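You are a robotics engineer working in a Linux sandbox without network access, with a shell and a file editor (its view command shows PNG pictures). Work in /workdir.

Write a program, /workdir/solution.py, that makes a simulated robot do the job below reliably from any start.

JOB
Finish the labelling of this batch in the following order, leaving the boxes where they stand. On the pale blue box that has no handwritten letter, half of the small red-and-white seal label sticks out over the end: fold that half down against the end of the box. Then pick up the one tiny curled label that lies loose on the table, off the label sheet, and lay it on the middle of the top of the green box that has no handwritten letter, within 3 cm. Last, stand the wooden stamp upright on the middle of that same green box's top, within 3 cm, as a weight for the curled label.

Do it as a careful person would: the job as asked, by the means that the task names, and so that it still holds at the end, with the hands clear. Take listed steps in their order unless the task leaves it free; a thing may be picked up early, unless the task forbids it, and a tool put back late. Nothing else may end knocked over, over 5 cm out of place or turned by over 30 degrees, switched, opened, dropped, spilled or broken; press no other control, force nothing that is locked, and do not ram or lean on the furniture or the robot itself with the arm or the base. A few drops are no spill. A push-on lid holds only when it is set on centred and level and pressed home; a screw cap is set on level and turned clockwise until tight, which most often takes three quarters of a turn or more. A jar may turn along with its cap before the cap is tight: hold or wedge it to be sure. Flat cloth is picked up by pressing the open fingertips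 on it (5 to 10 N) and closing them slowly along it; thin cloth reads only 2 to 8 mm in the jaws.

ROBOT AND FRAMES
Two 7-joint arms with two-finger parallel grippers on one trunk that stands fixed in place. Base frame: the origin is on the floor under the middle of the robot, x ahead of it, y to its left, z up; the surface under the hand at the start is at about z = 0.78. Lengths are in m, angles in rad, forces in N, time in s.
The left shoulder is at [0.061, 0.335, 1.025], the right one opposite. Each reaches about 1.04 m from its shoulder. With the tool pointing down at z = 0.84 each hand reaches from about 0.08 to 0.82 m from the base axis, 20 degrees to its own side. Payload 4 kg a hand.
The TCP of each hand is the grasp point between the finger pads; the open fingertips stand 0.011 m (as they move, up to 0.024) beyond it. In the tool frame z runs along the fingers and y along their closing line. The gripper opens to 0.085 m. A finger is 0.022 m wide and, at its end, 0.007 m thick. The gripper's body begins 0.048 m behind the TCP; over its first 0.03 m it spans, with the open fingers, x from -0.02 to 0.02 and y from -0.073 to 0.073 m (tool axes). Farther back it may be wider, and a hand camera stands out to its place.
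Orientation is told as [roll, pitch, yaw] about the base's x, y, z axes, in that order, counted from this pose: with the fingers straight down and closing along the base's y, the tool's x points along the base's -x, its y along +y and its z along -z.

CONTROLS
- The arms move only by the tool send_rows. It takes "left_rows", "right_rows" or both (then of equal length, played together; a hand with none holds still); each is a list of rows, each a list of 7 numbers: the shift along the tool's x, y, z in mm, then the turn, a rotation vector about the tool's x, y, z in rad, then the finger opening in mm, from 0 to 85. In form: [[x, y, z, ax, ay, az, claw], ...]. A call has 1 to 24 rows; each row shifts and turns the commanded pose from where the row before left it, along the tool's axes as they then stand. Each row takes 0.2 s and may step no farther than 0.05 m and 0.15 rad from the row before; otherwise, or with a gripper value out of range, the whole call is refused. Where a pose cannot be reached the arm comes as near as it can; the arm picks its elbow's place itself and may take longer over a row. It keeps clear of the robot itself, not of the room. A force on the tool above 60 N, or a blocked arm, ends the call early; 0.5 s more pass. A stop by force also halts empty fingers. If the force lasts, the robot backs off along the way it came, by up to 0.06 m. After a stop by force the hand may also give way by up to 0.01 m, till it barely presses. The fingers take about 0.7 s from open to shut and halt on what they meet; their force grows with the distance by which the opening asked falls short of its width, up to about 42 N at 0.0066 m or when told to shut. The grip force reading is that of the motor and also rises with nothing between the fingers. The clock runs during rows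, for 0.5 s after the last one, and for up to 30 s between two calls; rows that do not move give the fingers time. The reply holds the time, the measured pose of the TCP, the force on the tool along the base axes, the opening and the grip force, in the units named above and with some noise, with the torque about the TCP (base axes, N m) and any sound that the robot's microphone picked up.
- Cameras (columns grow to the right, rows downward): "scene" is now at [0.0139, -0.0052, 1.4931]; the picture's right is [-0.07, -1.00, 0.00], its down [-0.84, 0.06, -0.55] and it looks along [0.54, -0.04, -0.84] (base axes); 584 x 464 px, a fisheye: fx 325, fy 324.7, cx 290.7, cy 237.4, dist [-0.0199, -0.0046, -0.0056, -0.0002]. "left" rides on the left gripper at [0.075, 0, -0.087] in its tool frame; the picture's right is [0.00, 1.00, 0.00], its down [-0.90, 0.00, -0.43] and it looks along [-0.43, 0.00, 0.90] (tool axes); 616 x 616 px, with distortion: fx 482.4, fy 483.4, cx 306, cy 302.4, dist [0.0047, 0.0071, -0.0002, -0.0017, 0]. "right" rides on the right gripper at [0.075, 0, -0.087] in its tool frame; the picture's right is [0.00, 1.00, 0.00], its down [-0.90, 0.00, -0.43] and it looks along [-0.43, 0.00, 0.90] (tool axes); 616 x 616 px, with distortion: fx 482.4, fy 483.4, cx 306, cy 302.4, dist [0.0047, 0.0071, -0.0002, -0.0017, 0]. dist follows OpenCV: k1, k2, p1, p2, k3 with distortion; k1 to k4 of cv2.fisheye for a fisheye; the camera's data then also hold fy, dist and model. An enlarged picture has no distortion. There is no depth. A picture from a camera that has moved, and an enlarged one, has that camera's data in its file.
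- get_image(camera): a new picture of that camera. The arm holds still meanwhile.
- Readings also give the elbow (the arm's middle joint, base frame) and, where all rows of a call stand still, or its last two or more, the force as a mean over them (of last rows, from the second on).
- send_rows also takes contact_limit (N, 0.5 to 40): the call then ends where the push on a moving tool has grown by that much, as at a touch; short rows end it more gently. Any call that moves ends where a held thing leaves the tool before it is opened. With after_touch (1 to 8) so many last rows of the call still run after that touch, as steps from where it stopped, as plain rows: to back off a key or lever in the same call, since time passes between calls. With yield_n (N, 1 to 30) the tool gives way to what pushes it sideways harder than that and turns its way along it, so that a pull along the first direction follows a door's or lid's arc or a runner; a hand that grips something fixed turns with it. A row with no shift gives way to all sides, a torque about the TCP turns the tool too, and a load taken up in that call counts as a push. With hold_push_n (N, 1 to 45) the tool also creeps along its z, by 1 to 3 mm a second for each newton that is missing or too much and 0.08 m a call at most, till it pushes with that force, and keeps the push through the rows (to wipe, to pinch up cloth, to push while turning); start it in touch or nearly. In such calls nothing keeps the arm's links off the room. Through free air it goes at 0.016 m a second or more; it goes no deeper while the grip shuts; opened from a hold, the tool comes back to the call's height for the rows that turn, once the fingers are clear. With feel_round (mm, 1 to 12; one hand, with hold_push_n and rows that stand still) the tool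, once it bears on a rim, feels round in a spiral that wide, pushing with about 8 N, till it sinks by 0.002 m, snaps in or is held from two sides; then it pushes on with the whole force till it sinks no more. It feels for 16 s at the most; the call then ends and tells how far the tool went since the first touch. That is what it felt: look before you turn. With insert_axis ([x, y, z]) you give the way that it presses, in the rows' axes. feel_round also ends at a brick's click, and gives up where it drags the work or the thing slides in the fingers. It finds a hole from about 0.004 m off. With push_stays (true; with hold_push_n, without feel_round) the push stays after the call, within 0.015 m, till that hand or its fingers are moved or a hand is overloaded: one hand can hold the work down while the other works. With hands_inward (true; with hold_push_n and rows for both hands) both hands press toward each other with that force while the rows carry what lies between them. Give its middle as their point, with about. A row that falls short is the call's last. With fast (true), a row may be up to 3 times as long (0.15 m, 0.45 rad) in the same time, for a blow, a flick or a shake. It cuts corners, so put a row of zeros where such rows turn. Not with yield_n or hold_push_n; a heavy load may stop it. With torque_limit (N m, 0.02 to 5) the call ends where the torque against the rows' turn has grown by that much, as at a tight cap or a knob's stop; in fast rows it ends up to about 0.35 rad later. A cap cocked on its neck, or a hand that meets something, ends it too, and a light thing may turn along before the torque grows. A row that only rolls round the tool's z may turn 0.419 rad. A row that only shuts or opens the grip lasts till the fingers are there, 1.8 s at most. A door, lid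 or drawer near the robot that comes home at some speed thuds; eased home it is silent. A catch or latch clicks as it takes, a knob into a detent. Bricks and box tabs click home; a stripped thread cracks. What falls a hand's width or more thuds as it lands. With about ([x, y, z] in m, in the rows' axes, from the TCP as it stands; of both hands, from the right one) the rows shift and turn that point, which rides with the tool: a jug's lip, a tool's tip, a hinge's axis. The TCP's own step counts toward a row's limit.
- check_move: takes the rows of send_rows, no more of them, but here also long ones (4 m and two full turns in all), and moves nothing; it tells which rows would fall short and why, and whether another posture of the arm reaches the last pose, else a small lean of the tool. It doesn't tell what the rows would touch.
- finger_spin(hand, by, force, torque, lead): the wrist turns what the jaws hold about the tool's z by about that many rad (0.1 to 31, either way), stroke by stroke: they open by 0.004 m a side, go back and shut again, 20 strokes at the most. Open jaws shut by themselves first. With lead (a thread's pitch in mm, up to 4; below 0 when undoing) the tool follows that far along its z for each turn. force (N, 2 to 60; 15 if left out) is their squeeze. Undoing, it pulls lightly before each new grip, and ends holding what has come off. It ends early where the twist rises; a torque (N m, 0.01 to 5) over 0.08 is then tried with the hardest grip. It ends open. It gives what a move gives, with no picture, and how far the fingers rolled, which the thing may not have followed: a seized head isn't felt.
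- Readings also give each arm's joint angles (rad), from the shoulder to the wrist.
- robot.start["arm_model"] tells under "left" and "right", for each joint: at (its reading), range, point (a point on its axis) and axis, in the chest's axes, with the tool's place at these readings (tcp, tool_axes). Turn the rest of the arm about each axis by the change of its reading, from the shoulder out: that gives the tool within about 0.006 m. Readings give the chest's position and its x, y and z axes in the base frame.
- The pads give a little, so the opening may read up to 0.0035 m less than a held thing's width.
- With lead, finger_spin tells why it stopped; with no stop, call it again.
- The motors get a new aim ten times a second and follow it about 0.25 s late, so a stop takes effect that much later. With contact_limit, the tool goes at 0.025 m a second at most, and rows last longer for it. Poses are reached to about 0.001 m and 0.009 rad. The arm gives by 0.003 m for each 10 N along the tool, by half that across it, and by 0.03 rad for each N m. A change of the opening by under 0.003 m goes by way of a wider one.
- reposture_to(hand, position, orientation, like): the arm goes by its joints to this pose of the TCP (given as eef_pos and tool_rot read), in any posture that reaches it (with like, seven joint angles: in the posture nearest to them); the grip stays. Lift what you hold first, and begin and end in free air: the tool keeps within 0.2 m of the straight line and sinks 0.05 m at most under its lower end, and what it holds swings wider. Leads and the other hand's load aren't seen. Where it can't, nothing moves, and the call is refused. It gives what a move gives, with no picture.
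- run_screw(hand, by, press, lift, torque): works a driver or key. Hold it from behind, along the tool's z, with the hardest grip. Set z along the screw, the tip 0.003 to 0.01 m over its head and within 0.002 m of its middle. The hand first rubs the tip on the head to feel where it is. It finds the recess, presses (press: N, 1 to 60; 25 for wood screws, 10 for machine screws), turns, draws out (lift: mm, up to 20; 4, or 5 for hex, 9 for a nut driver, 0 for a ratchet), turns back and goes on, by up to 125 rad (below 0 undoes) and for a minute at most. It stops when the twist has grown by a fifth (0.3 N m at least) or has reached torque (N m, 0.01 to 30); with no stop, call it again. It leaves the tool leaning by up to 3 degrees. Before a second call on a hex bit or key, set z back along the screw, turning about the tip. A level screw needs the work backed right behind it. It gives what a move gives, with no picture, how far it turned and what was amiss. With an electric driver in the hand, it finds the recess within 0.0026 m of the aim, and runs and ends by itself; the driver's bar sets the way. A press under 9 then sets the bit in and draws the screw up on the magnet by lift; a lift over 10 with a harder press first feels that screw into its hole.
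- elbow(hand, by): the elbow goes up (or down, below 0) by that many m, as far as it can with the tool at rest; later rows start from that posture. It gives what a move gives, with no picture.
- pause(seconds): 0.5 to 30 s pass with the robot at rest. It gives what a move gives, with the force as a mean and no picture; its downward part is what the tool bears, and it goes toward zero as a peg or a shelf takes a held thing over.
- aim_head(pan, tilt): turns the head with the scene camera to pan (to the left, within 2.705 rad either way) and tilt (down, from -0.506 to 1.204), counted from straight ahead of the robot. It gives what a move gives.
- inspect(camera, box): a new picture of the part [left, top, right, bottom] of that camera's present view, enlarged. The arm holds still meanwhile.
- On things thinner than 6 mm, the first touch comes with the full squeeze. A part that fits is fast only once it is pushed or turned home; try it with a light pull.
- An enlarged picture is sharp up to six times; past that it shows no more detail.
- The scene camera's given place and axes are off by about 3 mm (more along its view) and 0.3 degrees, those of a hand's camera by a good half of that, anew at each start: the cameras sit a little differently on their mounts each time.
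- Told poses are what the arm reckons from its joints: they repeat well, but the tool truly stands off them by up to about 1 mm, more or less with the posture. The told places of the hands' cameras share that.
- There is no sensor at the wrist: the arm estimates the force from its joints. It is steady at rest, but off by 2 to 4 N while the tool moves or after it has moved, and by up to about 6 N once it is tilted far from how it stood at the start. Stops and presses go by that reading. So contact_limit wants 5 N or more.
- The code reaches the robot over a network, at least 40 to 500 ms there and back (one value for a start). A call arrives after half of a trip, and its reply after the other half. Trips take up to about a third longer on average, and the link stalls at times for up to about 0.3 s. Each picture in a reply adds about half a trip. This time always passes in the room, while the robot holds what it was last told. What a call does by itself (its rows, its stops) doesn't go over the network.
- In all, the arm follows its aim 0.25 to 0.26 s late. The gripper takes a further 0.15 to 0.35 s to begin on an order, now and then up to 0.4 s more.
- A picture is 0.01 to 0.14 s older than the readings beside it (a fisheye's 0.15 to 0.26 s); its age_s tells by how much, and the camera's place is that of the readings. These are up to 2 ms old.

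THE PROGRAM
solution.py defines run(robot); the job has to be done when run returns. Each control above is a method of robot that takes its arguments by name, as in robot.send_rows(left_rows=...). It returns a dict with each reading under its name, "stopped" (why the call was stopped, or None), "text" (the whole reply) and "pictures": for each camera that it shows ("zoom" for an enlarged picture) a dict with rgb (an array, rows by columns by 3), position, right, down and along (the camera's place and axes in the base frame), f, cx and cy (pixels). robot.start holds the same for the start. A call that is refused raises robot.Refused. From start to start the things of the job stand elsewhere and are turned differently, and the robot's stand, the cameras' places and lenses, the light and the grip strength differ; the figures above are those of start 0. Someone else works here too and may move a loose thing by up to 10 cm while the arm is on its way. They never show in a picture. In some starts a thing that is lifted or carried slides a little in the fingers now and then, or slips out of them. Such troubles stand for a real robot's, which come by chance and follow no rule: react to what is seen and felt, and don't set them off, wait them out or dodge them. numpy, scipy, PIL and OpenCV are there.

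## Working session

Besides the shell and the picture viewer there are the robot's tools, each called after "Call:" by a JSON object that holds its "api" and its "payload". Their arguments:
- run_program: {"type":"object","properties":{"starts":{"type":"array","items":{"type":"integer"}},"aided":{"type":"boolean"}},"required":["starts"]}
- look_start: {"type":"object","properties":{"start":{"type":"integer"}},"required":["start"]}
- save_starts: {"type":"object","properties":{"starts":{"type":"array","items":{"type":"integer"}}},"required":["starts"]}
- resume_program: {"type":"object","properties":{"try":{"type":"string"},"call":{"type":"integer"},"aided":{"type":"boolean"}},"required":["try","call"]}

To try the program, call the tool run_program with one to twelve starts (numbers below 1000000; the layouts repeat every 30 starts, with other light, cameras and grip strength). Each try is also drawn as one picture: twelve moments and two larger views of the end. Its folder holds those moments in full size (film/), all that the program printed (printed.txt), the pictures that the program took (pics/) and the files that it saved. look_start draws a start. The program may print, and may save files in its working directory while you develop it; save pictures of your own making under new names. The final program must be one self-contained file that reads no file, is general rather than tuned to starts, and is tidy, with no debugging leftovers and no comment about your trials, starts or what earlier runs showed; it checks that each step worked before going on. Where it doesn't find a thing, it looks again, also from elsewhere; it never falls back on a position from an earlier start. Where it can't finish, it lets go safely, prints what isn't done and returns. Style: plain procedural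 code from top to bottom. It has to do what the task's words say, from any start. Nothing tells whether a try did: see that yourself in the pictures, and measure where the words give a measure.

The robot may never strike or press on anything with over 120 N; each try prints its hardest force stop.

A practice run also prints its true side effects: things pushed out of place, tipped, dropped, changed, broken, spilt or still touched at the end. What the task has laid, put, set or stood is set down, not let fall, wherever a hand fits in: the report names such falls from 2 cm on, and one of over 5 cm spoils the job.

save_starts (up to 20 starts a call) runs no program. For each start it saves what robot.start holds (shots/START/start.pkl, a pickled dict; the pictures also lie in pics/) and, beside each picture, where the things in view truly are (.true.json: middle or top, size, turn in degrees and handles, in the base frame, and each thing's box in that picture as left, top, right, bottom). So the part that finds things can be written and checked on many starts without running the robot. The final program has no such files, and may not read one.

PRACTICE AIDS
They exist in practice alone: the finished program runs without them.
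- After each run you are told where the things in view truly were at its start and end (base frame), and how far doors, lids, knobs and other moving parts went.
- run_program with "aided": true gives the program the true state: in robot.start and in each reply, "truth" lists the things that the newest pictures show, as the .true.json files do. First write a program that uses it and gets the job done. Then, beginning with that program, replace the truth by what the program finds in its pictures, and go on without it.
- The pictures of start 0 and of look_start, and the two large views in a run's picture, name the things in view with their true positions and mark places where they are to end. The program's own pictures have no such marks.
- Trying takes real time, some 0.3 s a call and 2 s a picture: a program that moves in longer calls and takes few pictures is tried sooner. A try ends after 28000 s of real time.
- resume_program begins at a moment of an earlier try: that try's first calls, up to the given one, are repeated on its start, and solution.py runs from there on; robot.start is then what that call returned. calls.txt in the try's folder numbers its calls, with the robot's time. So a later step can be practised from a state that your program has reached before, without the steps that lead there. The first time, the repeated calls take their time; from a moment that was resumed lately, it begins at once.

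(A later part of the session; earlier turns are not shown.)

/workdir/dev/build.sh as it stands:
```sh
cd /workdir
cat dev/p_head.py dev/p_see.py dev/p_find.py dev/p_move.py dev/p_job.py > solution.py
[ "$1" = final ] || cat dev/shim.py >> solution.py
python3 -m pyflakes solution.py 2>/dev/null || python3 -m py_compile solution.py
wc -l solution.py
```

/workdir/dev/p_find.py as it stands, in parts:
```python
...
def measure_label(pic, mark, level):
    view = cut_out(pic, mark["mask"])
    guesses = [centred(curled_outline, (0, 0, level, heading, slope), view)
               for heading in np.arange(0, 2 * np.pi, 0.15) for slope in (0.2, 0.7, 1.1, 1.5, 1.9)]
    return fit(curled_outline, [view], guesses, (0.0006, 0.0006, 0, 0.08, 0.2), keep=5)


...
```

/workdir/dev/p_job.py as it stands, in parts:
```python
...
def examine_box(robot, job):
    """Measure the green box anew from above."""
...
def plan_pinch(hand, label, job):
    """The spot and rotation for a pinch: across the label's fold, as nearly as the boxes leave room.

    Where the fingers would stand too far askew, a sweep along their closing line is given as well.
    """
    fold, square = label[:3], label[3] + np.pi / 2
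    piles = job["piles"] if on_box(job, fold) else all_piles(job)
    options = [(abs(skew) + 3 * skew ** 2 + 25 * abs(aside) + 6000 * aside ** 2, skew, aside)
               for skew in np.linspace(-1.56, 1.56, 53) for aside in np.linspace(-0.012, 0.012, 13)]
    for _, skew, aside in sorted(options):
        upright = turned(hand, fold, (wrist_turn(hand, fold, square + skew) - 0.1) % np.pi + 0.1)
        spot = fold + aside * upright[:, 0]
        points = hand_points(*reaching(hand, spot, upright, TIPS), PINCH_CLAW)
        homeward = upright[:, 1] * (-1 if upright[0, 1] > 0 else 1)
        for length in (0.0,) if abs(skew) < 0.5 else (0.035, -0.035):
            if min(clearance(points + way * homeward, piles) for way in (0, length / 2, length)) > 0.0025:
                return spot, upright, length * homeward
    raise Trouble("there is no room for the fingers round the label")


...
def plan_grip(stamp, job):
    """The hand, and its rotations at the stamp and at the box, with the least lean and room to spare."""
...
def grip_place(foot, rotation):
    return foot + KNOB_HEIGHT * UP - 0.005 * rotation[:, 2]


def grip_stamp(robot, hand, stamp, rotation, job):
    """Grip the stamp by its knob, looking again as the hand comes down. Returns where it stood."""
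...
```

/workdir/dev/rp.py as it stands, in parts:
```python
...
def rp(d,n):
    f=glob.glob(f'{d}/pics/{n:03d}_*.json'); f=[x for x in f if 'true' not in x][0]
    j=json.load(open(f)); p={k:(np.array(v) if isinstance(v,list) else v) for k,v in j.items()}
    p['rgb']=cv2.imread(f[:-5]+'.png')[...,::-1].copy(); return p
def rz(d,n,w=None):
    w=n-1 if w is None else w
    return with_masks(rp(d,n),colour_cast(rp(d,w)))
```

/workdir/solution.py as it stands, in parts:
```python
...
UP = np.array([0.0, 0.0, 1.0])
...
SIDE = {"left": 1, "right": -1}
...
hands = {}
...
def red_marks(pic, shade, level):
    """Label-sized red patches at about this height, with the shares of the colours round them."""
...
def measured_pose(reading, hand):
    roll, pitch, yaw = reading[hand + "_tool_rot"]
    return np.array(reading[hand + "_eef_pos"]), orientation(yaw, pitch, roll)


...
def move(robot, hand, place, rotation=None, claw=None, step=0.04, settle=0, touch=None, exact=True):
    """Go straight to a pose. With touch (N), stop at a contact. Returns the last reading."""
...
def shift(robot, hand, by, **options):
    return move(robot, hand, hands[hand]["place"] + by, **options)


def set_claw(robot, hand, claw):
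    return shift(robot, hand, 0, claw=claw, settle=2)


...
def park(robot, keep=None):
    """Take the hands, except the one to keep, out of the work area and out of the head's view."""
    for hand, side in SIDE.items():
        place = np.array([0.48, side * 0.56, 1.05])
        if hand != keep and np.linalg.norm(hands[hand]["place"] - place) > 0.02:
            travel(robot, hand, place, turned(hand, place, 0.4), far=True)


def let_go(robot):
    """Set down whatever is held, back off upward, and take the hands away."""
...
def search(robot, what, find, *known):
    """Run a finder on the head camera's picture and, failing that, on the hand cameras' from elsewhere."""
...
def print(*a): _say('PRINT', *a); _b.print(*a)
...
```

Call:
{"api": "run_program", "payload": {"starts": [3,5,6,7]}}

```text
start 3: the program ran to its end; ended at 281 s after 184 calls; force stops 0; side effects: curled stray label was let fall 5 cm into its place; picture: runs/020_start3/film.png
truly, at the start (base frame, m): seal end of the loosely sealed speaker box middle [0.707, -0.221, 0.907], turned to 22.0 degrees (shut 0.0, open 90.0); curled stray label middle [0.638, 0.178, 0.78], turned 115.0 degrees; face of the half-sealed charger box top [0.616, 0.08, 0.816], turned 2.0 degrees; rubber stamp middle [0.502, 0.075, 0.819], turned -90.0 degrees; rear flap of the half-sealed charger box middle [0.613, 0.154, 0.796], turned to 0.0 degrees (shut 0.0, open 70.0); half-sealed charger box middle [0.616, 0.08, 0.798], turned 2.0 degrees; seal label middle [0.705, -0.221, 0.899], turned 95.0 degrees; curled stray label end middle [0.644, 0.181, 0.784], turned to -64.0 degrees (shut 0.0, open 90.0); flap of the half-sealed charger box middle [0.619, 0.006, 0.797], turned to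 0.0 degrees (shut 0.0, open 70.0); seal label middle [0.707, -0.132, 0.899], turned 94.0 degrees; flap of the loosely sealed speaker box middle [0.707, -0.222, 0.874], turned to -0.0 degrees (shut 0.0, open 70.0); seal end of the sealed speaker box marked f middle [0.711, -0.132, 0.903], turned to 90.0 degrees (shut 0.0, open 90.0); seal label middle [0.621, 0.004, 0.785], turned 2.0 degrees; flap of the sealed speaker box marked f middle [0.708, -0.131, 0.874], turned to -0.0 degrees (shut 0.0, open 70.0); seal label middle [0.707, -0.219, 0.837], turned 96.0 degrees; seal label middle [0.698, -0.008, 0.82], turned -83.0 degrees
truly, at the end (base frame, m): face of the half-sealed charger box top [0.616, 0.08, 0.816], turned 2.0 degrees; rubber stamp middle [0.502, 0.075, 0.819], turned -90.0 degrees; flap of the loosely sealed speaker box middle [0.707, -0.222, 0.874], turned to -0.0 degrees (shut 0.0, open 70.0)
truly, parts that move: seal end of the loosely sealed speaker box turns from 0 (shut) to 90 (open) degrees: 22 at the start, 22 to 22 on the way, 22 at the end; rear flap of the half-sealed charger box turns from 0 (shut) to 70 (open) degrees: 0 at the start, 0 to 0 on the way, 0 at the end; curled stray label end turns from 0 (shut) to 90 (open) degrees: -64 at the start, -130 to -64 on the way, -130 at the end; flap of the half-sealed charger box turns from 0 (shut) to 70 (open) degrees: 0 at the start, 0 to 0 on the way, 0 at the end; flap of the loosely sealed speaker box turns from 0 (shut) to 70 (open) degrees: -0 at the start, -0 to -0 on the way, -0 at the end; seal end of the sealed speaker box marked f turns from 0 (shut) to 90 (open) degrees: 90 at the start, 90 to 90 on the way, 90 at the end; flap of the sealed speaker box marked f turns from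 0 (shut) to 70 (open) degrees: -0 at the start, -0 to -0 on the way, -0 at the end; flap of the sealed speaker box marked e turns from 0 (shut) to 70 (open) degrees: 0 at the start, 0 to 0 on the way, 0 at the end
T DROP at 0.15
T the label lay askew, and had to be pushed round first
T the label lay askew, and had to be pushed round first
T the curled label was not found

start 5: the program ran to its end; ended at 103 s after 70 calls; force stops 0; side effects: curled stray label was let fall 3 cm into its place; picture: runs/020_start5/film.png
truly, at the start (base frame, m): seal end of the loosely sealed speaker box middle [0.807, -0.321, 0.907], turned to 22.0 degrees (shut 0.0, open 90.0); curled stray label middle [0.738, 0.078, 0.78], turned 115.0 degrees; face of the half-sealed charger box top [0.716, -0.02, 0.816], turned 2.0 degrees; rubber stamp middle [0.501, -0.324, 0.819], turned -90.0 degrees; half-sealed charger box middle [0.716, -0.02, 0.798], turned 2.0 degrees; curled stray label end middle [0.744, 0.081, 0.784], turned to -64.0 degrees (shut 0.0, open 90.0); flap of the half-sealed charger box middle [0.719, -0.094, 0.797], turned to 0.0 degrees (shut 0.0, open 70.0); seal label middle [0.721, -0.096, 0.785], turned 2.0 degrees; seal label middle [0.798, -0.108, 0.82], turned -83.0 degrees; flap of the sealed charger box marked c middle [0.802, -0.122, 0.832], turned to 0.0 degrees (shut 0.0, open 70.0); seal end of the sealed charger box marked b middle [0.801, -0.119, 0.816], turned to 90.3 degrees (shut 0.0, open 90.0); seal label middle [0.796, -0.119, 0.811], turned 97.0 degrees; label sheet middle [0.806, 0.125, 0.78], turned -83.0 degrees; flap of the sealed charger box marked b middle [0.798, -0.119, 0.799], turned to 0.0 degrees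 (shut 0.0, open 70.0); seal label middle [0.807, -0.232, 0.899], turned 94.0 degrees; seal end of the sealed speaker box marked f middle [0.811, -0.232, 0.903], turned to 90.0 degrees (shut 0.0, open 90.0)
truly, at the end (base frame, m): curled stray label middle [0.732, 0.073, 0.783], turned -44.0 degrees; face of the half-sealed charger box top [0.716, -0.02, 0.816], turned 2.0 degrees; rubber stamp middle [0.501, -0.324, 0.819], turned -90.0 degrees; flap of the loosely sealed speaker box middle [0.807, -0.322, 0.874], turned to -0.0 degrees (shut 0.0, open 70.0)
truly, parts that move: seal end of the loosely sealed speaker box turns from 0 (shut) to 90 (open) degrees: 22 at the start, 22 to 22 on the way, 22 at the end; curled stray label end turns from 0 (shut) to 90 (open) degrees: -64 at the start, -92.4 to -64 on the way, -90.9 at the end; flap of the half-sealed charger box turns from 0 (shut) to 70 (open) degrees: 0 at the start, 0 to 0 on the way, 0 at the end; flap of the sealed charger box marked c turns from 0 (shut) to 70 (open) degrees: 0 at the start, 0 to 0 on the way, 0 at the end; seal end of the sealed charger box marked b turns from 0 (shut) to 90 (open) degrees: 90.3 at the start, 90.3 to 90.3 on the way, 90.3 at the end; flap of the sealed charger box marked b turns from 0 (shut) to 70 (open) degrees: 0 at the start, 0 to 0 on the way, 0 at the end; seal end of the sealed speaker box marked f turns from 0 (shut) to 90 (open) degrees: 90 at the start, 90 to 90 on the way, 90 at the end; flap of the loosely sealed speaker box turns from 0 (shut) to 70 (open) degrees: -0 at the start, -0 to -0 on the way, -0 at the end
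T DROP at 0.22
T the curled label was not found

start 6: the program ran to its end; ended at 180 s after 115 calls; force stops 0; side effects: label stray is still touched; picture: runs/020_start6/film.png
truly, at the start (base frame, m): seal end of the loosely sealed speaker box middle [0.807, -0.321, 0.907], turned to 22.0 degrees (shut 0.0, open 90.0); curled stray label middle [0.738, 0.078, 0.78], turned 115.0 degrees; face of the half-sealed charger box top [0.716, -0.02, 0.816], turned 2.0 degrees; rubber stamp middle [0.462, -0.06, 0.819], turned -90.0 degrees; rear flap of the half-sealed charger box middle [0.713, 0.054, 0.796], turned to 0.0 degrees (shut 0.0, open 70.0); half-sealed charger box middle [0.716, -0.02, 0.798], turned 2.0 degrees; curled stray label end middle [0.744, 0.081, 0.784], turned to -64.0 degrees (shut 0.0, open 90.0); seal label middle [0.805, -0.321, 0.899], turned 95.0 degrees; seal label middle [0.807, -0.232, 0.899], turned 94.0 degrees; flap of the loosely sealed speaker box middle [0.807, -0.322, 0.874], turned to -0.0 degrees (shut 0.0, open 70.0); flap of the sealed speaker box marked f middle [0.808, -0.231, 0.874], turned to -0.0 degrees (shut 0.0, open 70.0); label sheet middle [0.806, 0.125, 0.78], turned -83.0 degrees; seal label middle [0.807, -0.319, 0.837], turned 96.0 degrees
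truly, at the end (base frame, m): curled stray label middle [0.513, 0.533, 1.041], turned -128.0 degrees; face of the half-sealed charger box top [0.716, -0.02, 0.816], turned 2.0 degrees; rubber stamp middle [0.462, -0.06, 0.819], turned -90.0 degrees; curled stray label end middle [0.51, 0.536, 1.038], turned to -96.0 degrees (shut 0.0, open 90.0); flap of the loosely sealed speaker box middle [0.807, -0.322, 0.874], turned to -0.0 degrees (shut 0.0, open 70.0)
truly, parts that move: seal end of the loosely sealed speaker box turns from 0 (shut) to 90 (open) degrees: 22 at the start, 22 to 22 on the way, 22 at the end; rear flap of the half-sealed charger box turns from 0 (shut) to 70 (open) degrees: 0 at the start, 0 to 0 on the way, 0 at the end; curled stray label end turns from 0 (shut) to 90 (open) degrees: -64 at the start, -103.3 to -64 on the way, -96 at the end; flap of the loosely sealed speaker box turns from 0 (shut) to 70 (open) degrees: -0 at the start, -0 to -0 on the way, -0 at the end; flap of the sealed speaker box marked f turns from 0 (shut) to 70 (open) degrees: -0 at the start, -0 to -0 on the way, -0 at the end; flap of the sealed charger box marked c turns from 0 (shut) to 70 (open) degrees: 0 at the start, 0 to 0 on the way, 0 at the end; seal end of the sealed charger box marked b turns from 0 (shut) to 90 (open) degrees: 90.3 at the start, 90.3 to 90.3 on the way, 90.3 at the end; flap of the sealed charger box marked b turns from 0 (shut) to 70 (open) degrees: 0 at the start, 0 to 0 on the way, 0 at the end
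T DROP at 0.20
T DROP at 0.11
T DROP at 0.16
T the curled label was not found

start 7: the program ran to its end; ended at 145 s after 74 calls; force stops 0; side effects: curled stray label was let fall 3 cm into its place; picture: runs/020_start7/film.png
truly, at the start (base frame, m): seal end of the loosely sealed speaker box middle [0.657, -0.321, 0.907], turned to 22.0 degrees (shut 0.0, open 90.0); curled stray label middle [0.588, 0.079, 0.78], turned 115.0 degrees; face of the half-sealed charger box top [0.566, -0.02, 0.816], turned 2.0 degrees; rubber stamp middle [0.335, -0.109, 0.819], turned -90.0 degrees; seal label middle [0.655, -0.321, 0.899], turned 95.0 degrees; flap of the loosely sealed speaker box middle [0.657, -0.322, 0.874], turned to -0.0 degrees (shut 0.0, open 70.0); rear flap of the half-sealed charger box middle [0.563, 0.054, 0.796], turned to 0.0 degrees (shut 0.0, open 70.0); seal label middle [0.657, -0.318, 0.837], turned 96.0 degrees; half-sealed charger box middle [0.566, -0.02, 0.798], turned 2.0 degrees; flap of the sealed speaker box marked f middle [0.658, -0.231, 0.874], turned to -0.0 degrees (shut 0.0, open 70.0); curled stray label end middle [0.594, 0.081, 0.784], turned to -64.0 degrees (shut 0.0, open 90.0); flap of the sealed speaker box marked e middle [0.658, -0.316, 0.812], turned to 0.0 degrees (shut 0.0, open 70.0); loosely sealed speaker box middle [0.722, -0.316, 0.872], turned -85.0 degrees; pocket speaker middle [0.728, -0.316, 0.867], turned -85.0 degrees; label sheet middle [0.656, 0.125, 0.78], turned -83.0 degrees; flap of the sealed speaker box marked d middle [0.659, -0.23, 0.812], turned to 0.0 degrees (shut 0.0, open 70.0)
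truly, at the end (base frame, m): curled stray label middle [0.588, 0.073, 0.783], turned -129.0 degrees; face of the half-sealed charger box top [0.566, -0.02, 0.816], turned 2.0 degrees; rubber stamp middle [0.335, -0.109, 0.819], turned -90.0 degrees; flap of the loosely sealed speaker box middle [0.657, -0.322, 0.874], turned to -0.0 degrees (shut 0.0, open 70.0); flap of the sealed speaker box marked e middle [0.658, -0.316, 0.812], turned to 0.0 degrees (shut 0.0, open 70.0); loosely sealed speaker box middle [0.722, -0.316, 0.872], turned -85.0 degrees; flap of the sealed speaker box marked f middle [0.658, -0.231, 0.874], turned to -0.0 degrees (shut 0.0, open 70.0); sealed speaker box marked e middle [0.723, -0.31, 0.811], turned -84.0 degrees; flap of the sealed speaker box marked d middle [0.659, -0.23, 0.812], turned to 0.0 degrees (shut 0.0, open 70.0)
truly, parts that move: seal end of the loosely sealed speaker box turns from 0 (shut) to 90 (open) degrees: 22 at the start, 22 to 22 on the way, 22 at the end; flap of the loosely sealed speaker box turns from 0 (shut) to 70 (open) degrees: -0 at the start, -0 to -0 on the way, -0 at the end; rear flap of the half-sealed charger box turns from 0 (shut) to 70 (open) degrees: 0 at the start, 0 to 0 on the way, 0 at the end; flap of the sealed speaker box marked f turns from 0 (shut) to 70 (open) degrees: -0 at the start, -0 to -0 on the way, -0 at the end; curled stray label end turns from 0 (shut) to 90 (open) degrees: -64 at the start, -97.6 to -64 on the way, -97.6 at the end; flap of the sealed speaker box marked e turns from 0 (shut) to 70 (open) degrees: 0 at the start, 0 to 0 on the way, 0 at the end; flap of the sealed speaker box marked d turns from 0 (shut) to 70 (open) degrees: 0 at the start, 0 to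 0 on the way, 0 at the end; flap of the sealed charger box marked c turns from 0 (shut) to 70 (open) degrees: 0 at the start, 0 to 0 on the way, 0 at the end
T DROP at 0.19
T the curled label was not found
```

```bash
cd /workdir && cat dev/rp.py dev/mont.py; grep -n "PRINT\|measure_label\|plan_pinch\|inspect" runs/020_start5/log.txt | cut -c1-170 | tail -32; ls runs/020_start5/pics | grep png | tail -30
```

```text
exec(open('dev/tb.py').read())
import json
def rp(d,n):
    f=glob.glob(f'{d}/pics/{n:03d}_*.json'); f=[x for x in f if 'true' not in x][0]
    j=json.load(open(f)); p={k:(np.array(v) if isinstance(v,list) else v) for k,v in j.items()}
    p['rgb']=cv2.imread(f[:-5]+'.png')[...,::-1].copy(); return p
def rz(d,n,w=None):
    w=n-1 if w is None else w
    return with_masks(rp(d,n),colour_cast(rp(d,w)))
import sys,cv2,numpy as np,os
out=sys.argv[1]; cols=int(sys.argv[2]); sz=int(sys.argv[3]); fs=sys.argv[4:]
ims=[]
for f in fs:
    im=cv2.imread(f); h,w=im.shape[:2]; s=sz/max(h,w)
    im=cv2.resize(im,None,fx=s,fy=s,interpolation=cv2.INTER_AREA)
    c=np.zeros((sz,sz,3),np.uint8); c[:im.shape[0],:im.shape[1]]=im[:sz,:sz]
    parts=f.split('/')
    cv2.putText(c,(parts[1] if len(parts)>2 else '')+' '+os.path.basename(f)[:-4],(4,14),0,.45,(0,255,255),1)
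    ims.append(c)
while len(ims)%cols: ims.append(ims[0]*0)
cv2.imwrite(out,np.vstack([np.hstack(ims[i:i+cols]) for i in range(0,len(ims),cols)]))
7:7 None inspect enlarged<find_green_box<search {'camera': 'scene', 'box': [241, 159, 351, 269]}
11:8 None inspect enlarged<find_green_box<search {'camera': 'scene', 'box': [268, 117, 378, 227]}
20:14 None inspect enlarged<examine_label<lay_label {'camera': 'left', 'box': [421, 234, 531, 344]}
21:   = measure_label (array([0.7422, 0.0813, 0.78  , 0.4398, 1.2123]), np.float64(0.9039754336459457))
22:   = plan_pinch (array([0.7422, 0.0813, 0.78  ]), array([0.    , 0.    , 1.9506]))
28:20 None inspect enlarged<straddle_label<carry_label {'camera': 'left', 'box': [250, 214, 390, 354]}
36:PRINT T DROP at 0.22
50:39 None inspect enlarged<examine_label<lay_label {'camera': 'left', 'box': [152, 190, 262, 300]}
55:44 None inspect enlarged<examine_label<lay_label {'camera': 'left', 'box': [248, 131, 358, 241]}
60:49 None inspect enlarged<marks_in_view<find_label {'camera': 'scene', 'box': [310, 135, 450, 275]}
61:50 None inspect enlarged<marks_in_view<find_label {'camera': 'scene', 'box': [220, 134, 360, 274]}
62:51 None inspect enlarged<marks_in_view<find_label {'camera': 'scene', 'box': [131, 135, 271, 275]}
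63:52 None inspect enlarged<marks_in_view<find_label {'camera': 'scene', 'box': [330, 215, 470, 355]}
64:53 None inspect enlarged<marks_in_view<find_label {'camera': 'scene', 'box': [220, 217, 360, 357]}
65:54 None inspect enlarged<marks_in_view<find_label {'camera': 'scene', 'box': [111, 215, 251, 355]}
80:PRINT T the curled label was not found
000_left.png
000_right.png
000_scene.png
008_scene.png
009_zoom.png
010_zoom.png
014_left.png
016_left.png
017_zoom.png
023_left.png
024_zoom.png
043_left.png
045_left.png
047_left.png
049_zoom.png
054_left.png
055_zoom.png
060_scene.png
061_zoom.png
062_zoom.png
063_zoom.png
064_zoom.png
065_zoom.png
066_zoom.png
070_left.png
073_left.png
079_right.png
083_right.png
```

```bash
cd /workdir && ls runs/020_start7/pics | grep png | tr '\n' ' '; echo; ls runs/020_start3/pics | grep png | tr '\n' ' '; echo; grep "PRINT\|measure_label\|plan_pinch" runs/020_start7/log.txt runs/020_start3/log.txt | cut -c1-190; python3 dev/mont.py v/a.png 5 300 runs/020_start5/pics/{045_left,047_left,049_zoom,054_left,055_zoom}.png $(ls runs/020_start7/pics/*zoom.png | sed -n 5,9p) $(ls runs/020_start3/pics/*zoom.png | sed -n 5,14p)
```

```text
000_left.png 000_right.png 000_scene.png 008_scene.png 009_zoom.png 010_zoom.png 014_left.png 016_left.png 017_zoom.png 024_left.png 025_zoom.png 044_left.png 046_left.png 047_zoom.png 048_zoom.png 051_left.png 052_zoom.png 053_zoom.png 058_left.png 060_zoom.png 061_zoom.png 066_scene.png 067_zoom.png 068_zoom.png 069_zoom.png 070_zoom.png 071_zoom.png 072_zoom.png 076_left.png 080_left.png 086_right.png 089_right.png 
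000_left.png 000_right.png 000_scene.png 007_scene.png 008_zoom.png 009_zoom.png 013_left.png 015_left.png 016_zoom.png 023_left.png 024_zoom.png 043_left.png 045_left.png 046_zoom.png 049_left.png 054_left.png 059_scene.png 060_zoom.png 061_zoom.png 062_zoom.png 063_zoom.png 064_zoom.png 065_zoom.png 069_left.png 070_zoom.png 076_left.png 077_zoom.png 094_left.png 096_left.png 098_left.png 099_zoom.png 104_left.png 109_scene.png 110_zoom.png 111_zoom.png 112_zoom.png 113_zoom.png 114_zoom.png 115_zoom.png 118_left.png 121_left.png 122_zoom.png 128_left.png 129_zoom.png 144_left.png 146_left.png 149_left.png 150_zoom.png 154_left.png 155_zoom.png 160_scene.png 161_zoom.png 162_zoom.png 163_zoom.png 164_zoom.png 165_zoom.png 166_zoom.png 169_left.png 171_left.png 172_zoom.png 173_zoom.png 176_left.png 177_zoom.png 178_zoom.png 182_left.png 183_zoom.png 188_left.png 191_left.png 192_zoom.png 193_zoom.png 195_left.png 196_zoom.png 197_zoom.png 202_left.png 209_right.png 212_right.png 
runs/020_start7/log.txt:   = measure_label (array([0.5917, 0.0801, 0.78  , 0.4282, 1.2001]), np.float64(0.9202272165966905))
runs/020_start7/log.txt:   = plan_pinch (array([0.591 , 0.0819, 0.78  ]), array([0.   , 0.   , 1.939]))
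runs/020_start7/log.txt:PRINT T DROP at 0.19
runs/020_start7/log.txt:PRINT T the curled label was not found
runs/020_start3/log.txt:   = measure_label (array([0.6422, 0.1792, 0.78  , 0.432 , 1.2001]), np.float64(0.9137216885520402))
runs/020_start3/log.txt:   = plan_pinch (array([0.6415, 0.1811, 0.78  ]), array([0.    , 0.    , 1.9428]))
runs/020_start3/log.txt:PRINT T DROP at 0.15
runs/020_start3/log.txt:   = measure_label (array([0.6402, 0.1592, 0.78  , 4.1435, 1.867 ]), np.float64(0.7310504040015391))
runs/020_start3/log.txt:   = measure_label (array([0.6437, 0.1605, 0.78  , 5.545 , 1.7136]), np.float64(0.882480173035328))
runs/020_start3/log.txt:   = plan_pinch (array([0.6439, 0.1725, 0.78  ]), array([0.    , 0.    , 1.5526]))
runs/020_start3/log.txt:PRINT T the label lay askew, and had to be pushed round first
runs/020_start3/log.txt:   = measure_label (array([0.619 , 0.1607, 0.78  , 5.7847, 2.3575]), np.float64(0.9021897810218978))
runs/020_start3/log.txt:   = plan_pinch (array([0.6186, 0.1707, 0.78  ]), array([0.    , 0.    , 1.6123]))
runs/020_start3/log.txt:PRINT T the label lay askew, and had to be pushed round first
runs/020_start3/log.txt:   = measure_label (array([0.5843, 0.1644, 0.78  , 2.8355, 1.9157]), np.float64(0.7377444414679882))
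runs/020_start3/log.txt:   = measure_label (array([0.5845, 0.1643, 0.78  , 2.8323, 1.9196]), np.float64(0.7368140649973361))
runs/020_start3/log.txt:PRINT T the curled label was not found
```

View /workdir/v/a.png

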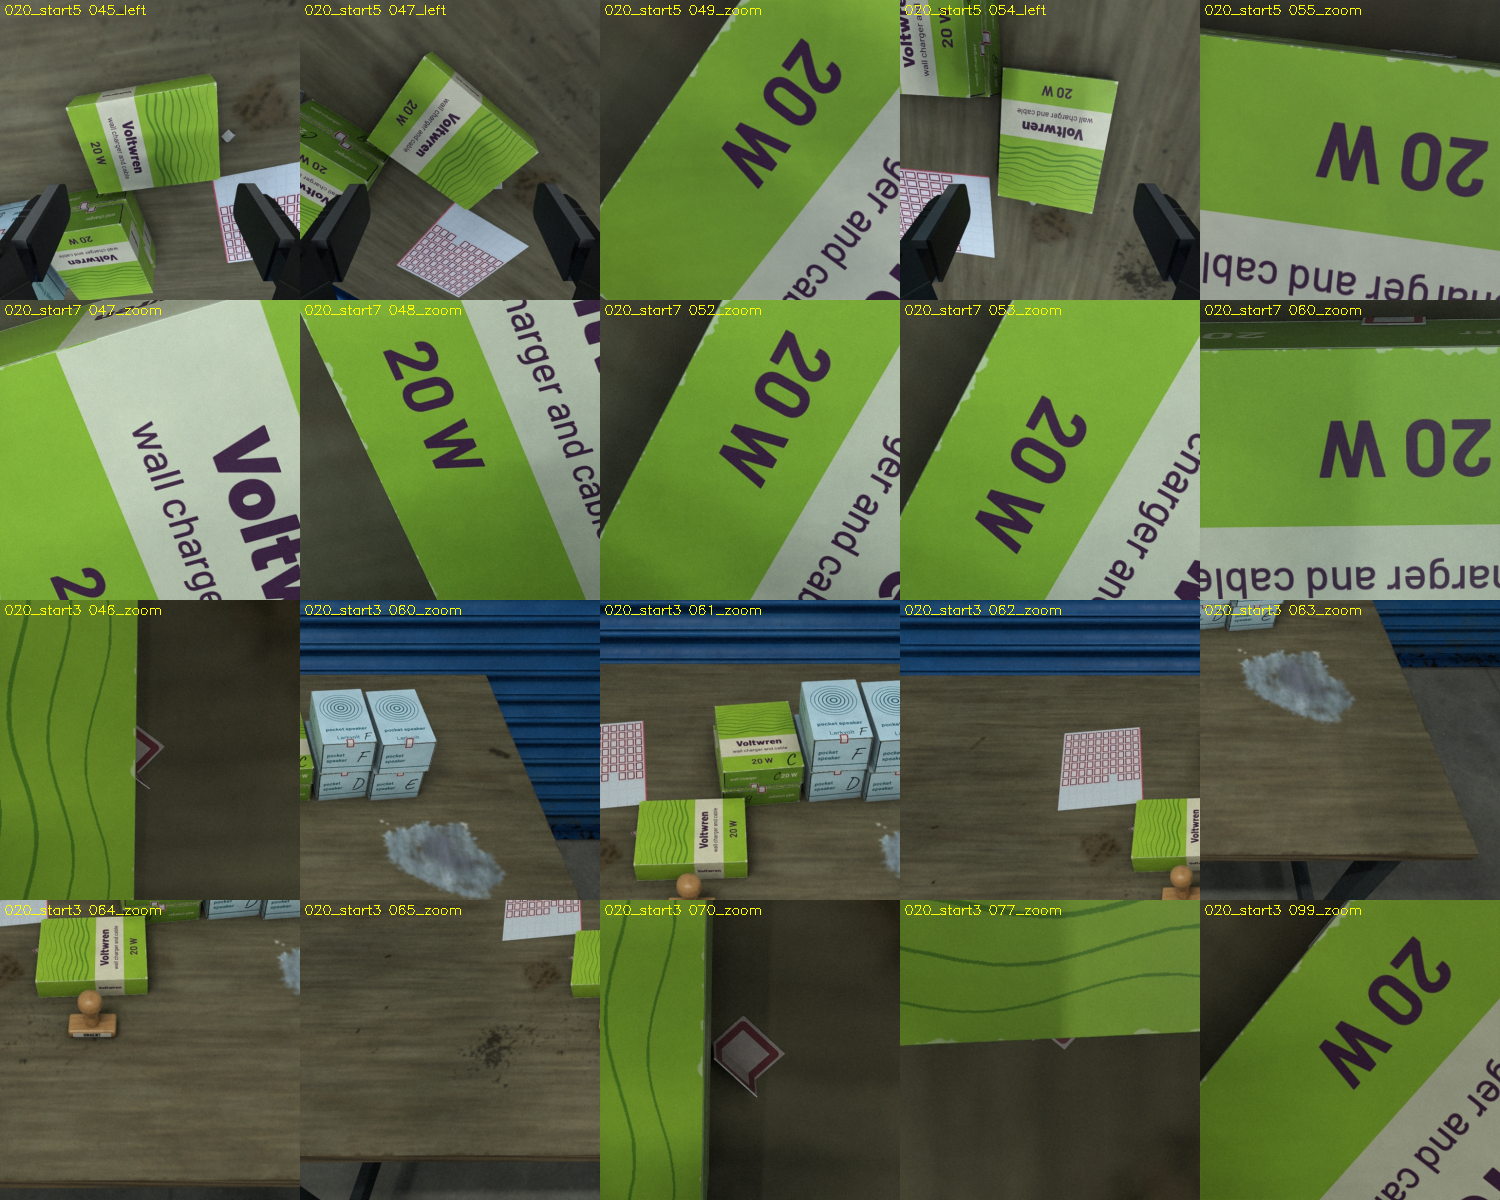

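```bash
cd /workdir && python3 dev/mont.py v/a.png 4 300 runs/020_start3/pics/{070_zoom,122_zoom,169_left,172_zoom,173_zoom,177_zoom,183_zoom,192_zoom}.png; grep -n "carry_label" runs/020_start3/log.txt | cut -c1-200 | tail -16
```

```text
27:19 None get_image picture<straddle_label<carry_label {'camera': 'left'}
28:20 None inspect enlarged<straddle_label<carry_label {'camera': 'left', 'box': [234, 197, 374, 337]}
29:21 34.8 move<straddle_label<carry_label l [0.6412, 0.181, 0.815] [0.0, 0.0, 1.939] F [-0.2, 2.2, 1.4] w 0.0286 J [0.2, 0.9, -0.1, 1.2, 0.1, 1.0, 0.9] 
34:26 44.2 move<carrying_height<carry_label l [0.6372, 0.1656, 0.854] [0.002, 0.002, 1.114] F [0.6, 1.4, -0.2] w 0.0003 J [0.1, 0.9, -0.3, 1.2, 0.2, 1.1, 1.6] 
76:62 None get_image picture<straddle_label<carry_label {'camera': 'left'}
77:63 None inspect enlarged<straddle_label<carry_label {'camera': 'left', 'box': [234, 197, 374, 337]}
78:64 101.4 move<straddle_label<carry_label l [0.6439, 0.1724, 0.8152] [0.0, 0.002, 1.553] F [1.4, 0.5, 1.1] w 0.0275 J [0.3, 0.9, -0.0, 1.2, 0.0, 1.0, 1.3] 
81:67 106.2 move<shift<carry_label l [0.6437, 0.172, 0.806] [0.0, 0.002, 1.555] F [-0.9, 2.0, 1.7] w 0.0275 J [0.3, 0.9, -0.0, 1.2, 0.0, 1.0, 1.3] 
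82:68 109.3 move<shift<carry_label l [0.6093, 0.1729, 0.8058] [0.0, 0.002, 1.553] F [2.8, 0.9, 0.0] w 0.0275 J [0.3, 0.9, -0.0, 1.3, 0.0, 0.9, 1.3] 
83:69 110.4 move<shift<carry_label l [0.6138, 0.1729, 0.8081] [0.0, 0.002, 1.555] F [0.1, 0.5, -0.7] w 0.0275 J [0.3, 0.9, -0.0, 1.3, 0.0, 1.0, 1.3] 
125:106 None get_image picture<straddle_label<carry_label {'camera': 'left'}
126:107 None inspect enlarged<straddle_label<carry_label {'camera': 'left', 'box': [234, 197, 374, 337]}
127:108 168.8 move<straddle_label<carry_label l [0.6187, 0.1706, 0.8156] [-0.004, -0.004, 1.615] F [1.4, 1.4, 1.8] w 0.0279 J [0.2, 0.9, -0.1, 1.3, 0.1, 1.0, 1.2] 
130:111 173.7 move<shift<carry_label l [0.6181, 0.1707, 0.8063] [-0.005, -0.004, 1.615] F [1.0, 0.7, 0.2] w 0.0279 J [0.2, 0.9, -0.1, 1.3, 0.1, 1.0, 1.2] 
131:112 176.9 move<shift<carry_label l [0.584, 0.1689, 0.8058] [-0.005, -0.004, 1.615] F [0.6, 2.1, -0.4] w 0.0279 J [0.2, 0.8, -0.1, 1.4, 0.1, 0.9, 1.1] 
132:113 178.0 move<shift<carry_label l [0.5885, 0.1699, 0.8073] [-0.004, -0.004, 1.615] F [-0.6, 1.3, -0.3] w 0.0279 J [0.2, 0.8, -0.1, 1.4, 0.1, 0.9, 1.2] 
```

View /workdir/v/a.png

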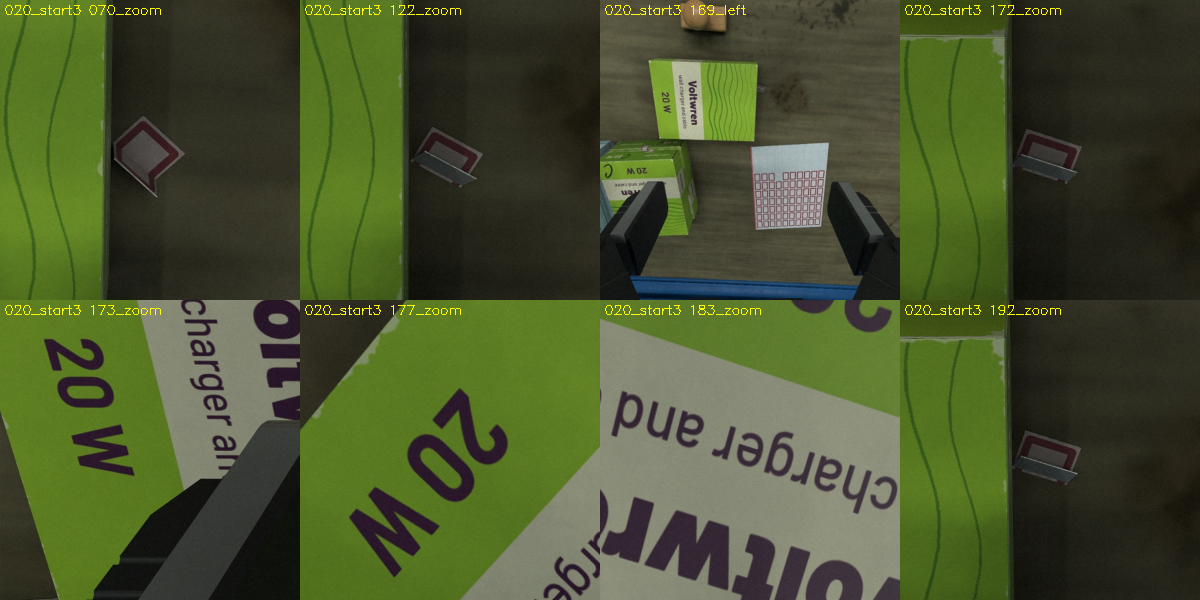

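```bash
cd /workdir && sed -i 's/for slope in (0.2, 0.7, 1.1, 1.5, 1.9)\]/for slope in (0.2, 0.7, 1.1, 1.5, 1.9, 2.3)]/' dev/p_find.py && sed -i 's/if abs(skew) < 0.5 else/if abs(skew) < 0.62 else/' dev/p_job.py && python3 - <<'EOF'
exec(open('dev/rp.py').read())
d='runs/020_start3'
for n,w in ((70,69),(122,121),(172,171),(192,191)):
    p=rz(d,n,w)
    for m in red_marks(p,'red',.78)[:1]: print(n,measure_label(p,m,.78))
EOF
cat > dev/sdrop.py <<'EOF'

# ---- dev: stamp drops
def _run(robot):
    for hand in SIDE:
        place, rotation = measured_pose(robot.start, hand)
        hands[hand] = {"place": place, "rotation": rotation, "claw": 85, "holding": False}
    rng = np.random.default_rng(int(robot.start['pictures']['scene']['rgb'].sum()))
    robot.aim_head(pan=0.0, tilt=0.85)
    job = {"piles": []}
    examine_box(robot, job)
    home = None
    for i in range(4):
        try:
            stamp = search(robot, "the upright stamp", find_stamp, job)
            hand, at_stamp, at_box = plan_grip(stamp, job)
            park(robot, keep=hand)
            stamp = grip_stamp(robot, hand, stamp, at_stamp, job)
            shift(robot, hand, (job['box'][2] + .015 - stamp[2]) * UP, step=0.015)
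            if home is None: home = stamp[:3].copy()
            way = (job['box'][:3] - home) * [1, 1, 0]; u = way / np.linalg.norm(way)
            st = hands[hand]
            if i >= 1:
                n = 1 + i
                move(robot, hand, np.array([*grip_place(home, st['rotation'])[:2], st['place'][2]]), step=0.02)
                rows = [[*map(float, st['rotation'].T @ u * 15), 0, 0, 0, c] for c in [0] * (n - 2) + [60] * 4]
                robot.send_rows(**{hand + '_rows': rows}); st['place'] = st['place'] + 0.015 * len(rows) * u; st['claw'] = 60
            else:
                set_claw(robot, hand, 60)
            st['holding'] = False
            print('DROP', i); let_go(robot)
        except (Trouble, robot.Refused) as t:
            print('T', t); let_go(robot)
            if 'not found' in str(t): break
    let_go(robot)
EOF
sh dev/build.sh && cat dev/sdrop.py >> solution.py
```

```text
70 (array([0.644, 0.16 , 0.78 , 5.545, 1.714]), np.float64(0.882480173035328))
122 (array([0.619, 0.161, 0.78 , 5.781, 2.362]), np.float64(0.9043732998535259))
172 (array([0.599, 0.16 , 0.78 , 5.969, 2.369]), np.float64(0.9066390041493776))
192 (array([ 0.599,  0.16 ,  0.78 , -0.304,  2.367]), np.float64(0.9032523672293125))
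1023 solution.py
```

Call:
{"api": "run_program", "payload": {"starts": [3,5,7]}}

```text
start 3: the program ran to its end; ended at 152 s after 93 calls; force stops 0; side effects: stamp tipped; stamp was dropped, not set down; rubber stamp was let fall 5 cm into its place; picture: runs/021_start3/film.png
truly, at the start (base frame, m): seal end of the loosely sealed speaker box middle [0.707, -0.221, 0.907], turned to 22.0 degrees (shut 0.0, open 90.0); curled stray label middle [0.638, 0.178, 0.78], turned 115.0 degrees; face of the half-sealed charger box top [0.616, 0.08, 0.816], turned 2.0 degrees; rubber stamp middle [0.502, 0.075, 0.819], turned -90.0 degrees; rear flap of the half-sealed charger box middle [0.613, 0.154, 0.796], turned to 0.0 degrees (shut 0.0, open 70.0); half-sealed charger box middle [0.616, 0.08, 0.798], turned 2.0 degrees; seal label middle [0.705, -0.221, 0.899], turned 95.0 degrees; curled stray label end middle [0.644, 0.181, 0.784], turned to -64.0 degrees (shut 0.0, open 90.0); flap of the half-sealed charger box middle [0.619, 0.006, 0.797], turned to 0.0 degrees (shut 0.0, open 70.0); seal label middle [0.707, -0.132, 0.899], turned 94.0 degrees; flap of the loosely sealed speaker box middle [0.707, -0.222, 0.874], turned to -0.0 degrees (shut 0.0, open 70.0); seal end of the sealed speaker box marked f middle [0.711, -0.132, 0.903], turned to 90.0 degrees (shut 0.0, open 90.0); seal label middle [0.621, 0.004, 0.785], turned 2.0 degrees; flap of the sealed speaker box marked f middle [0.708, -0.131, 0.874], turned to -0.0 degrees (shut 0.0, open 70.0); seal label middle [0.707, -0.219, 0.837], turned 96.0 degrees; seal label middle [0.698, -0.008, 0.82], turned -83.0 degrees
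truly, at the end (base frame, m): curled stray label middle [0.638, 0.178, 0.78], turned 115.0 degrees; face of the half-sealed charger box top [0.616, 0.08, 0.816], turned 2.0 degrees; rubber stamp middle [0.479, 0.099, 0.802], turned 157.0 degrees; flap of the loosely sealed speaker box middle [0.707, -0.222, 0.874], turned to -0.0 degrees (shut 0.0, open 70.0)
truly, parts that move: seal end of the loosely sealed speaker box turns from 0 (shut) to 90 (open) degrees: 22 at the start, 22 to 22 on the way, 22 at the end; rear flap of the half-sealed charger box turns from 0 (shut) to 70 (open) degrees: 0 at the start, 0 to 0 on the way, 0 at the end; curled stray label end turns from 0 (shut) to 90 (open) degrees: -64 at the start, -64 to -64 on the way, -64 at the end; flap of the half-sealed charger box turns from 0 (shut) to 70 (open) degrees: 0 at the start, 0 to 0 on the way, 0 at the end; flap of the loosely sealed speaker box turns from 0 (shut) to 70 (open) degrees: -0 at the start, -0 to -0 on the way, -0 at the end; seal end of the sealed speaker box marked f turns from 0 (shut) to 90 (open) degrees: 90 at the start, 90 to 90 on the way, 90 at the end; flap of the sealed speaker box marked f turns from 0 (shut) to 70 (open) degrees: -0 at the start, -0 to -0 on the way, -0 at the end; flap of the sealed speaker box marked e turns from 0 (shut) to 70 (open) degrees: 0 at the start, 0 to 0 on the way, 0 at the end
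DROP 0
DROP 1
DROP 2
DROP 3

start 5: the program ran to its end; ended at 127 s after 97 calls; force stops 0; side effects: stamp tipped; rubber stamp was let fall 5 cm into its place; picture: runs/021_start5/film.png
truly, at the start (base frame, m): seal end of the loosely sealed speaker box middle [0.807, -0.321, 0.907], turned to 22.0 degrees (shut 0.0, open 90.0); curled stray label middle [0.738, 0.078, 0.78], turned 115.0 degrees; face of the half-sealed charger box top [0.716, -0.02, 0.816], turned 2.0 degrees; rubber stamp middle [0.501, -0.324, 0.819], turned -90.0 degrees; half-sealed charger box middle [0.716, -0.02, 0.798], turned 2.0 degrees; curled stray label end middle [0.744, 0.081, 0.784], turned to -64.0 degrees (shut 0.0, open 90.0); flap of the half-sealed charger box middle [0.719, -0.094, 0.797], turned to 0.0 degrees (shut 0.0, open 70.0); seal label middle [0.721, -0.096, 0.785], turned 2.0 degrees; seal label middle [0.798, -0.108, 0.82], turned -83.0 degrees; flap of the sealed charger box marked c middle [0.802, -0.122, 0.832], turned to 0.0 degrees (shut 0.0, open 70.0); seal end of the sealed charger box marked b middle [0.801, -0.119, 0.816], turned to 90.3 degrees (shut 0.0, open 90.0); seal label middle [0.796, -0.119, 0.811], turned 97.0 degrees; label sheet middle [0.806, 0.125, 0.78], turned -83.0 degrees; flap of the sealed charger box marked b middle [0.798, -0.119, 0.799], turned to 0.0 degrees (shut 0.0, open 70.0); seal label middle [0.807, -0.232, 0.899], turned 94.0 degrees; seal end of the sealed speaker box marked f middle [0.811, -0.232, 0.903], turned to 90.0 degrees (shut 0.0, open 90.0)
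truly, at the end (base frame, m): curled stray label middle [0.738, 0.078, 0.78], turned 115.0 degrees; face of the half-sealed charger box top [0.716, -0.02, 0.816], turned 2.0 degrees; rubber stamp middle [0.484, -0.31, 0.796], turned -71.0 degrees; flap of the loosely sealed speaker box middle [0.807, -0.322, 0.874], turned to -0.0 degrees (shut 0.0, open 70.0)
truly, parts that move: seal end of the loosely sealed speaker box turns from 0 (shut) to 90 (open) degrees: 22 at the start, 22 to 22 on the way, 22 at the end; curled stray label end turns from 0 (shut) to 90 (open) degrees: -64 at the start, -64 to -64 on the way, -64 at the end; flap of the half-sealed charger box turns from 0 (shut) to 70 (open) degrees: 0 at the start, 0 to 0 on the way, 0 at the end; flap of the sealed charger box marked c turns from 0 (shut) to 70 (open) degrees: 0 at the start, 0 to 0 on the way, 0 at the end; seal end of the sealed charger box marked b turns from 0 (shut) to 90 (open) degrees: 90.3 at the start, 90.3 to 90.3 on the way, 90.3 at the end; flap of the sealed charger box marked b turns from 0 (shut) to 70 (open) degrees: 0 at the start, 0 to 0 on the way, 0 at the end; seal end of the sealed speaker box marked f turns from 0 (shut) to 90 (open) degrees: 90 at the start, 90 to 90 on the way, 90 at the end; flap of the loosely sealed speaker box turns from 0 (shut) to 70 (open) degrees: -0 at the start, -0 to -0 on the way, -0 at the end
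DROP 0
DROP 1
DROP 2
T the upright stamp was not found

start 7: the program ran to its end; ended at 172 s after 89 calls; force stops 0; side effects: stamp was dropped, not set down; rubber stamp was let fall 5 cm into its place; picture: runs/021_start7/film.png
truly, at the start (base frame, m): seal end of the loosely sealed speaker box middle [0.657, -0.321, 0.907], turned to 22.0 degrees (shut 0.0, open 90.0); curled stray label middle [0.588, 0.079, 0.78], turned 115.0 degrees; face of the half-sealed charger box top [0.566, -0.02, 0.816], turned 2.0 degrees; rubber stamp middle [0.335, -0.109, 0.819], turned -90.0 degrees; seal label middle [0.655, -0.321, 0.899], turned 95.0 degrees; flap of the loosely sealed speaker box middle [0.657, -0.322, 0.874], turned to -0.0 degrees (shut 0.0, open 70.0); rear flap of the half-sealed charger box middle [0.563, 0.054, 0.796], turned to 0.0 degrees (shut 0.0, open 70.0); seal label middle [0.657, -0.318, 0.837], turned 96.0 degrees; half-sealed charger box middle [0.566, -0.02, 0.798], turned 2.0 degrees; flap of the sealed speaker box marked f middle [0.658, -0.231, 0.874], turned to -0.0 degrees (shut 0.0, open 70.0); curled stray label end middle [0.594, 0.081, 0.784], turned to -64.0 degrees (shut 0.0, open 90.0); flap of the sealed speaker box marked e middle [0.658, -0.316, 0.812], turned to 0.0 degrees (shut 0.0, open 70.0); loosely sealed speaker box middle [0.722, -0.316, 0.872], turned -85.0 degrees; pocket speaker middle [0.728, -0.316, 0.867], turned -85.0 degrees; label sheet middle [0.656, 0.125, 0.78], turned -83.0 degrees; flap of the sealed speaker box marked d middle [0.659, -0.23, 0.812], turned to 0.0 degrees (shut 0.0, open 70.0)
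truly, at the end (base frame, m): curled stray label middle [0.588, 0.079, 0.78], turned 115.0 degrees; face of the half-sealed charger box top [0.566, -0.02, 0.816], turned 2.0 degrees; rubber stamp middle [0.377, -0.095, 0.819], turned -89.0 degrees; flap of the loosely sealed speaker box middle [0.657, -0.322, 0.874], turned to -0.0 degrees (shut 0.0, open 70.0); flap of the sealed speaker box marked e middle [0.658, -0.316, 0.812], turned to 0.0 degrees (shut 0.0, open 70.0); loosely sealed speaker box middle [0.722, -0.316, 0.872], turned -85.0 degrees; seal label middle [0.657, -0.232, 0.899], turned 94.0 degrees; seal end of the sealed speaker box marked f middle [0.661, -0.232, 0.903], turned to 90.0 degrees (shut 0.0, open 90.0); flap of the sealed speaker box marked f middle [0.658, -0.231, 0.874], turned to -0.0 degrees (shut 0.0, open 70.0); sealed speaker box marked e middle [0.723, -0.31, 0.811], turned -84.0 degrees; pocket speaker middle [0.729, -0.309, 0.805], turned -84.0 degrees; seal label middle [0.657, -0.229, 0.837], turned 97.0 degrees; flap of the sealed speaker box marked d middle [0.659, -0.23, 0.812], turned to 0.0 degrees (shut 0.0, open 70.0)
truly, parts that move: seal end of the loosely sealed speaker box turns from 0 (shut) to 90 (open) degrees: 22 at the start, 22 to 22 on the way, 22 at the end; flap of the loosely sealed speaker box turns from 0 (shut) to 70 (open) degrees: -0 at the start, -0 to -0 on the way, -0 at the end; rear flap of the half-sealed charger box turns from 0 (shut) to 70 (open) degrees: 0 at the start, 0 to 0 on the way, 0 at the end; flap of the sealed speaker box marked f turns from 0 (shut) to 70 (open) degrees: -0 at the start, -0 to -0 on the way, -0 at the end; curled stray label end turns from 0 (shut) to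 90 (open) degrees: -64 at the start, -64 to -64 on the way, -64 at the end; flap of the sealed speaker box marked e turns from 0 (shut) to 70 (open) degrees: 0 at the start, 0 to 0 on the way, 0 at the end; flap of the sealed speaker box marked d turns from 0 (shut) to 70 (open) degrees: 0 at the start, 0 to 0 on the way, 0 at the end; flap of the sealed charger box marked c turns from 0 (shut) to 70 (open) degrees: 0 at the start, 0 to 0 on the way, 0 at the end
DROP 0
DROP 1
DROP 2
DROP 3
```

```bash
cd /workdir && sh dev/build.sh
```

```text
1023 solution.py
```

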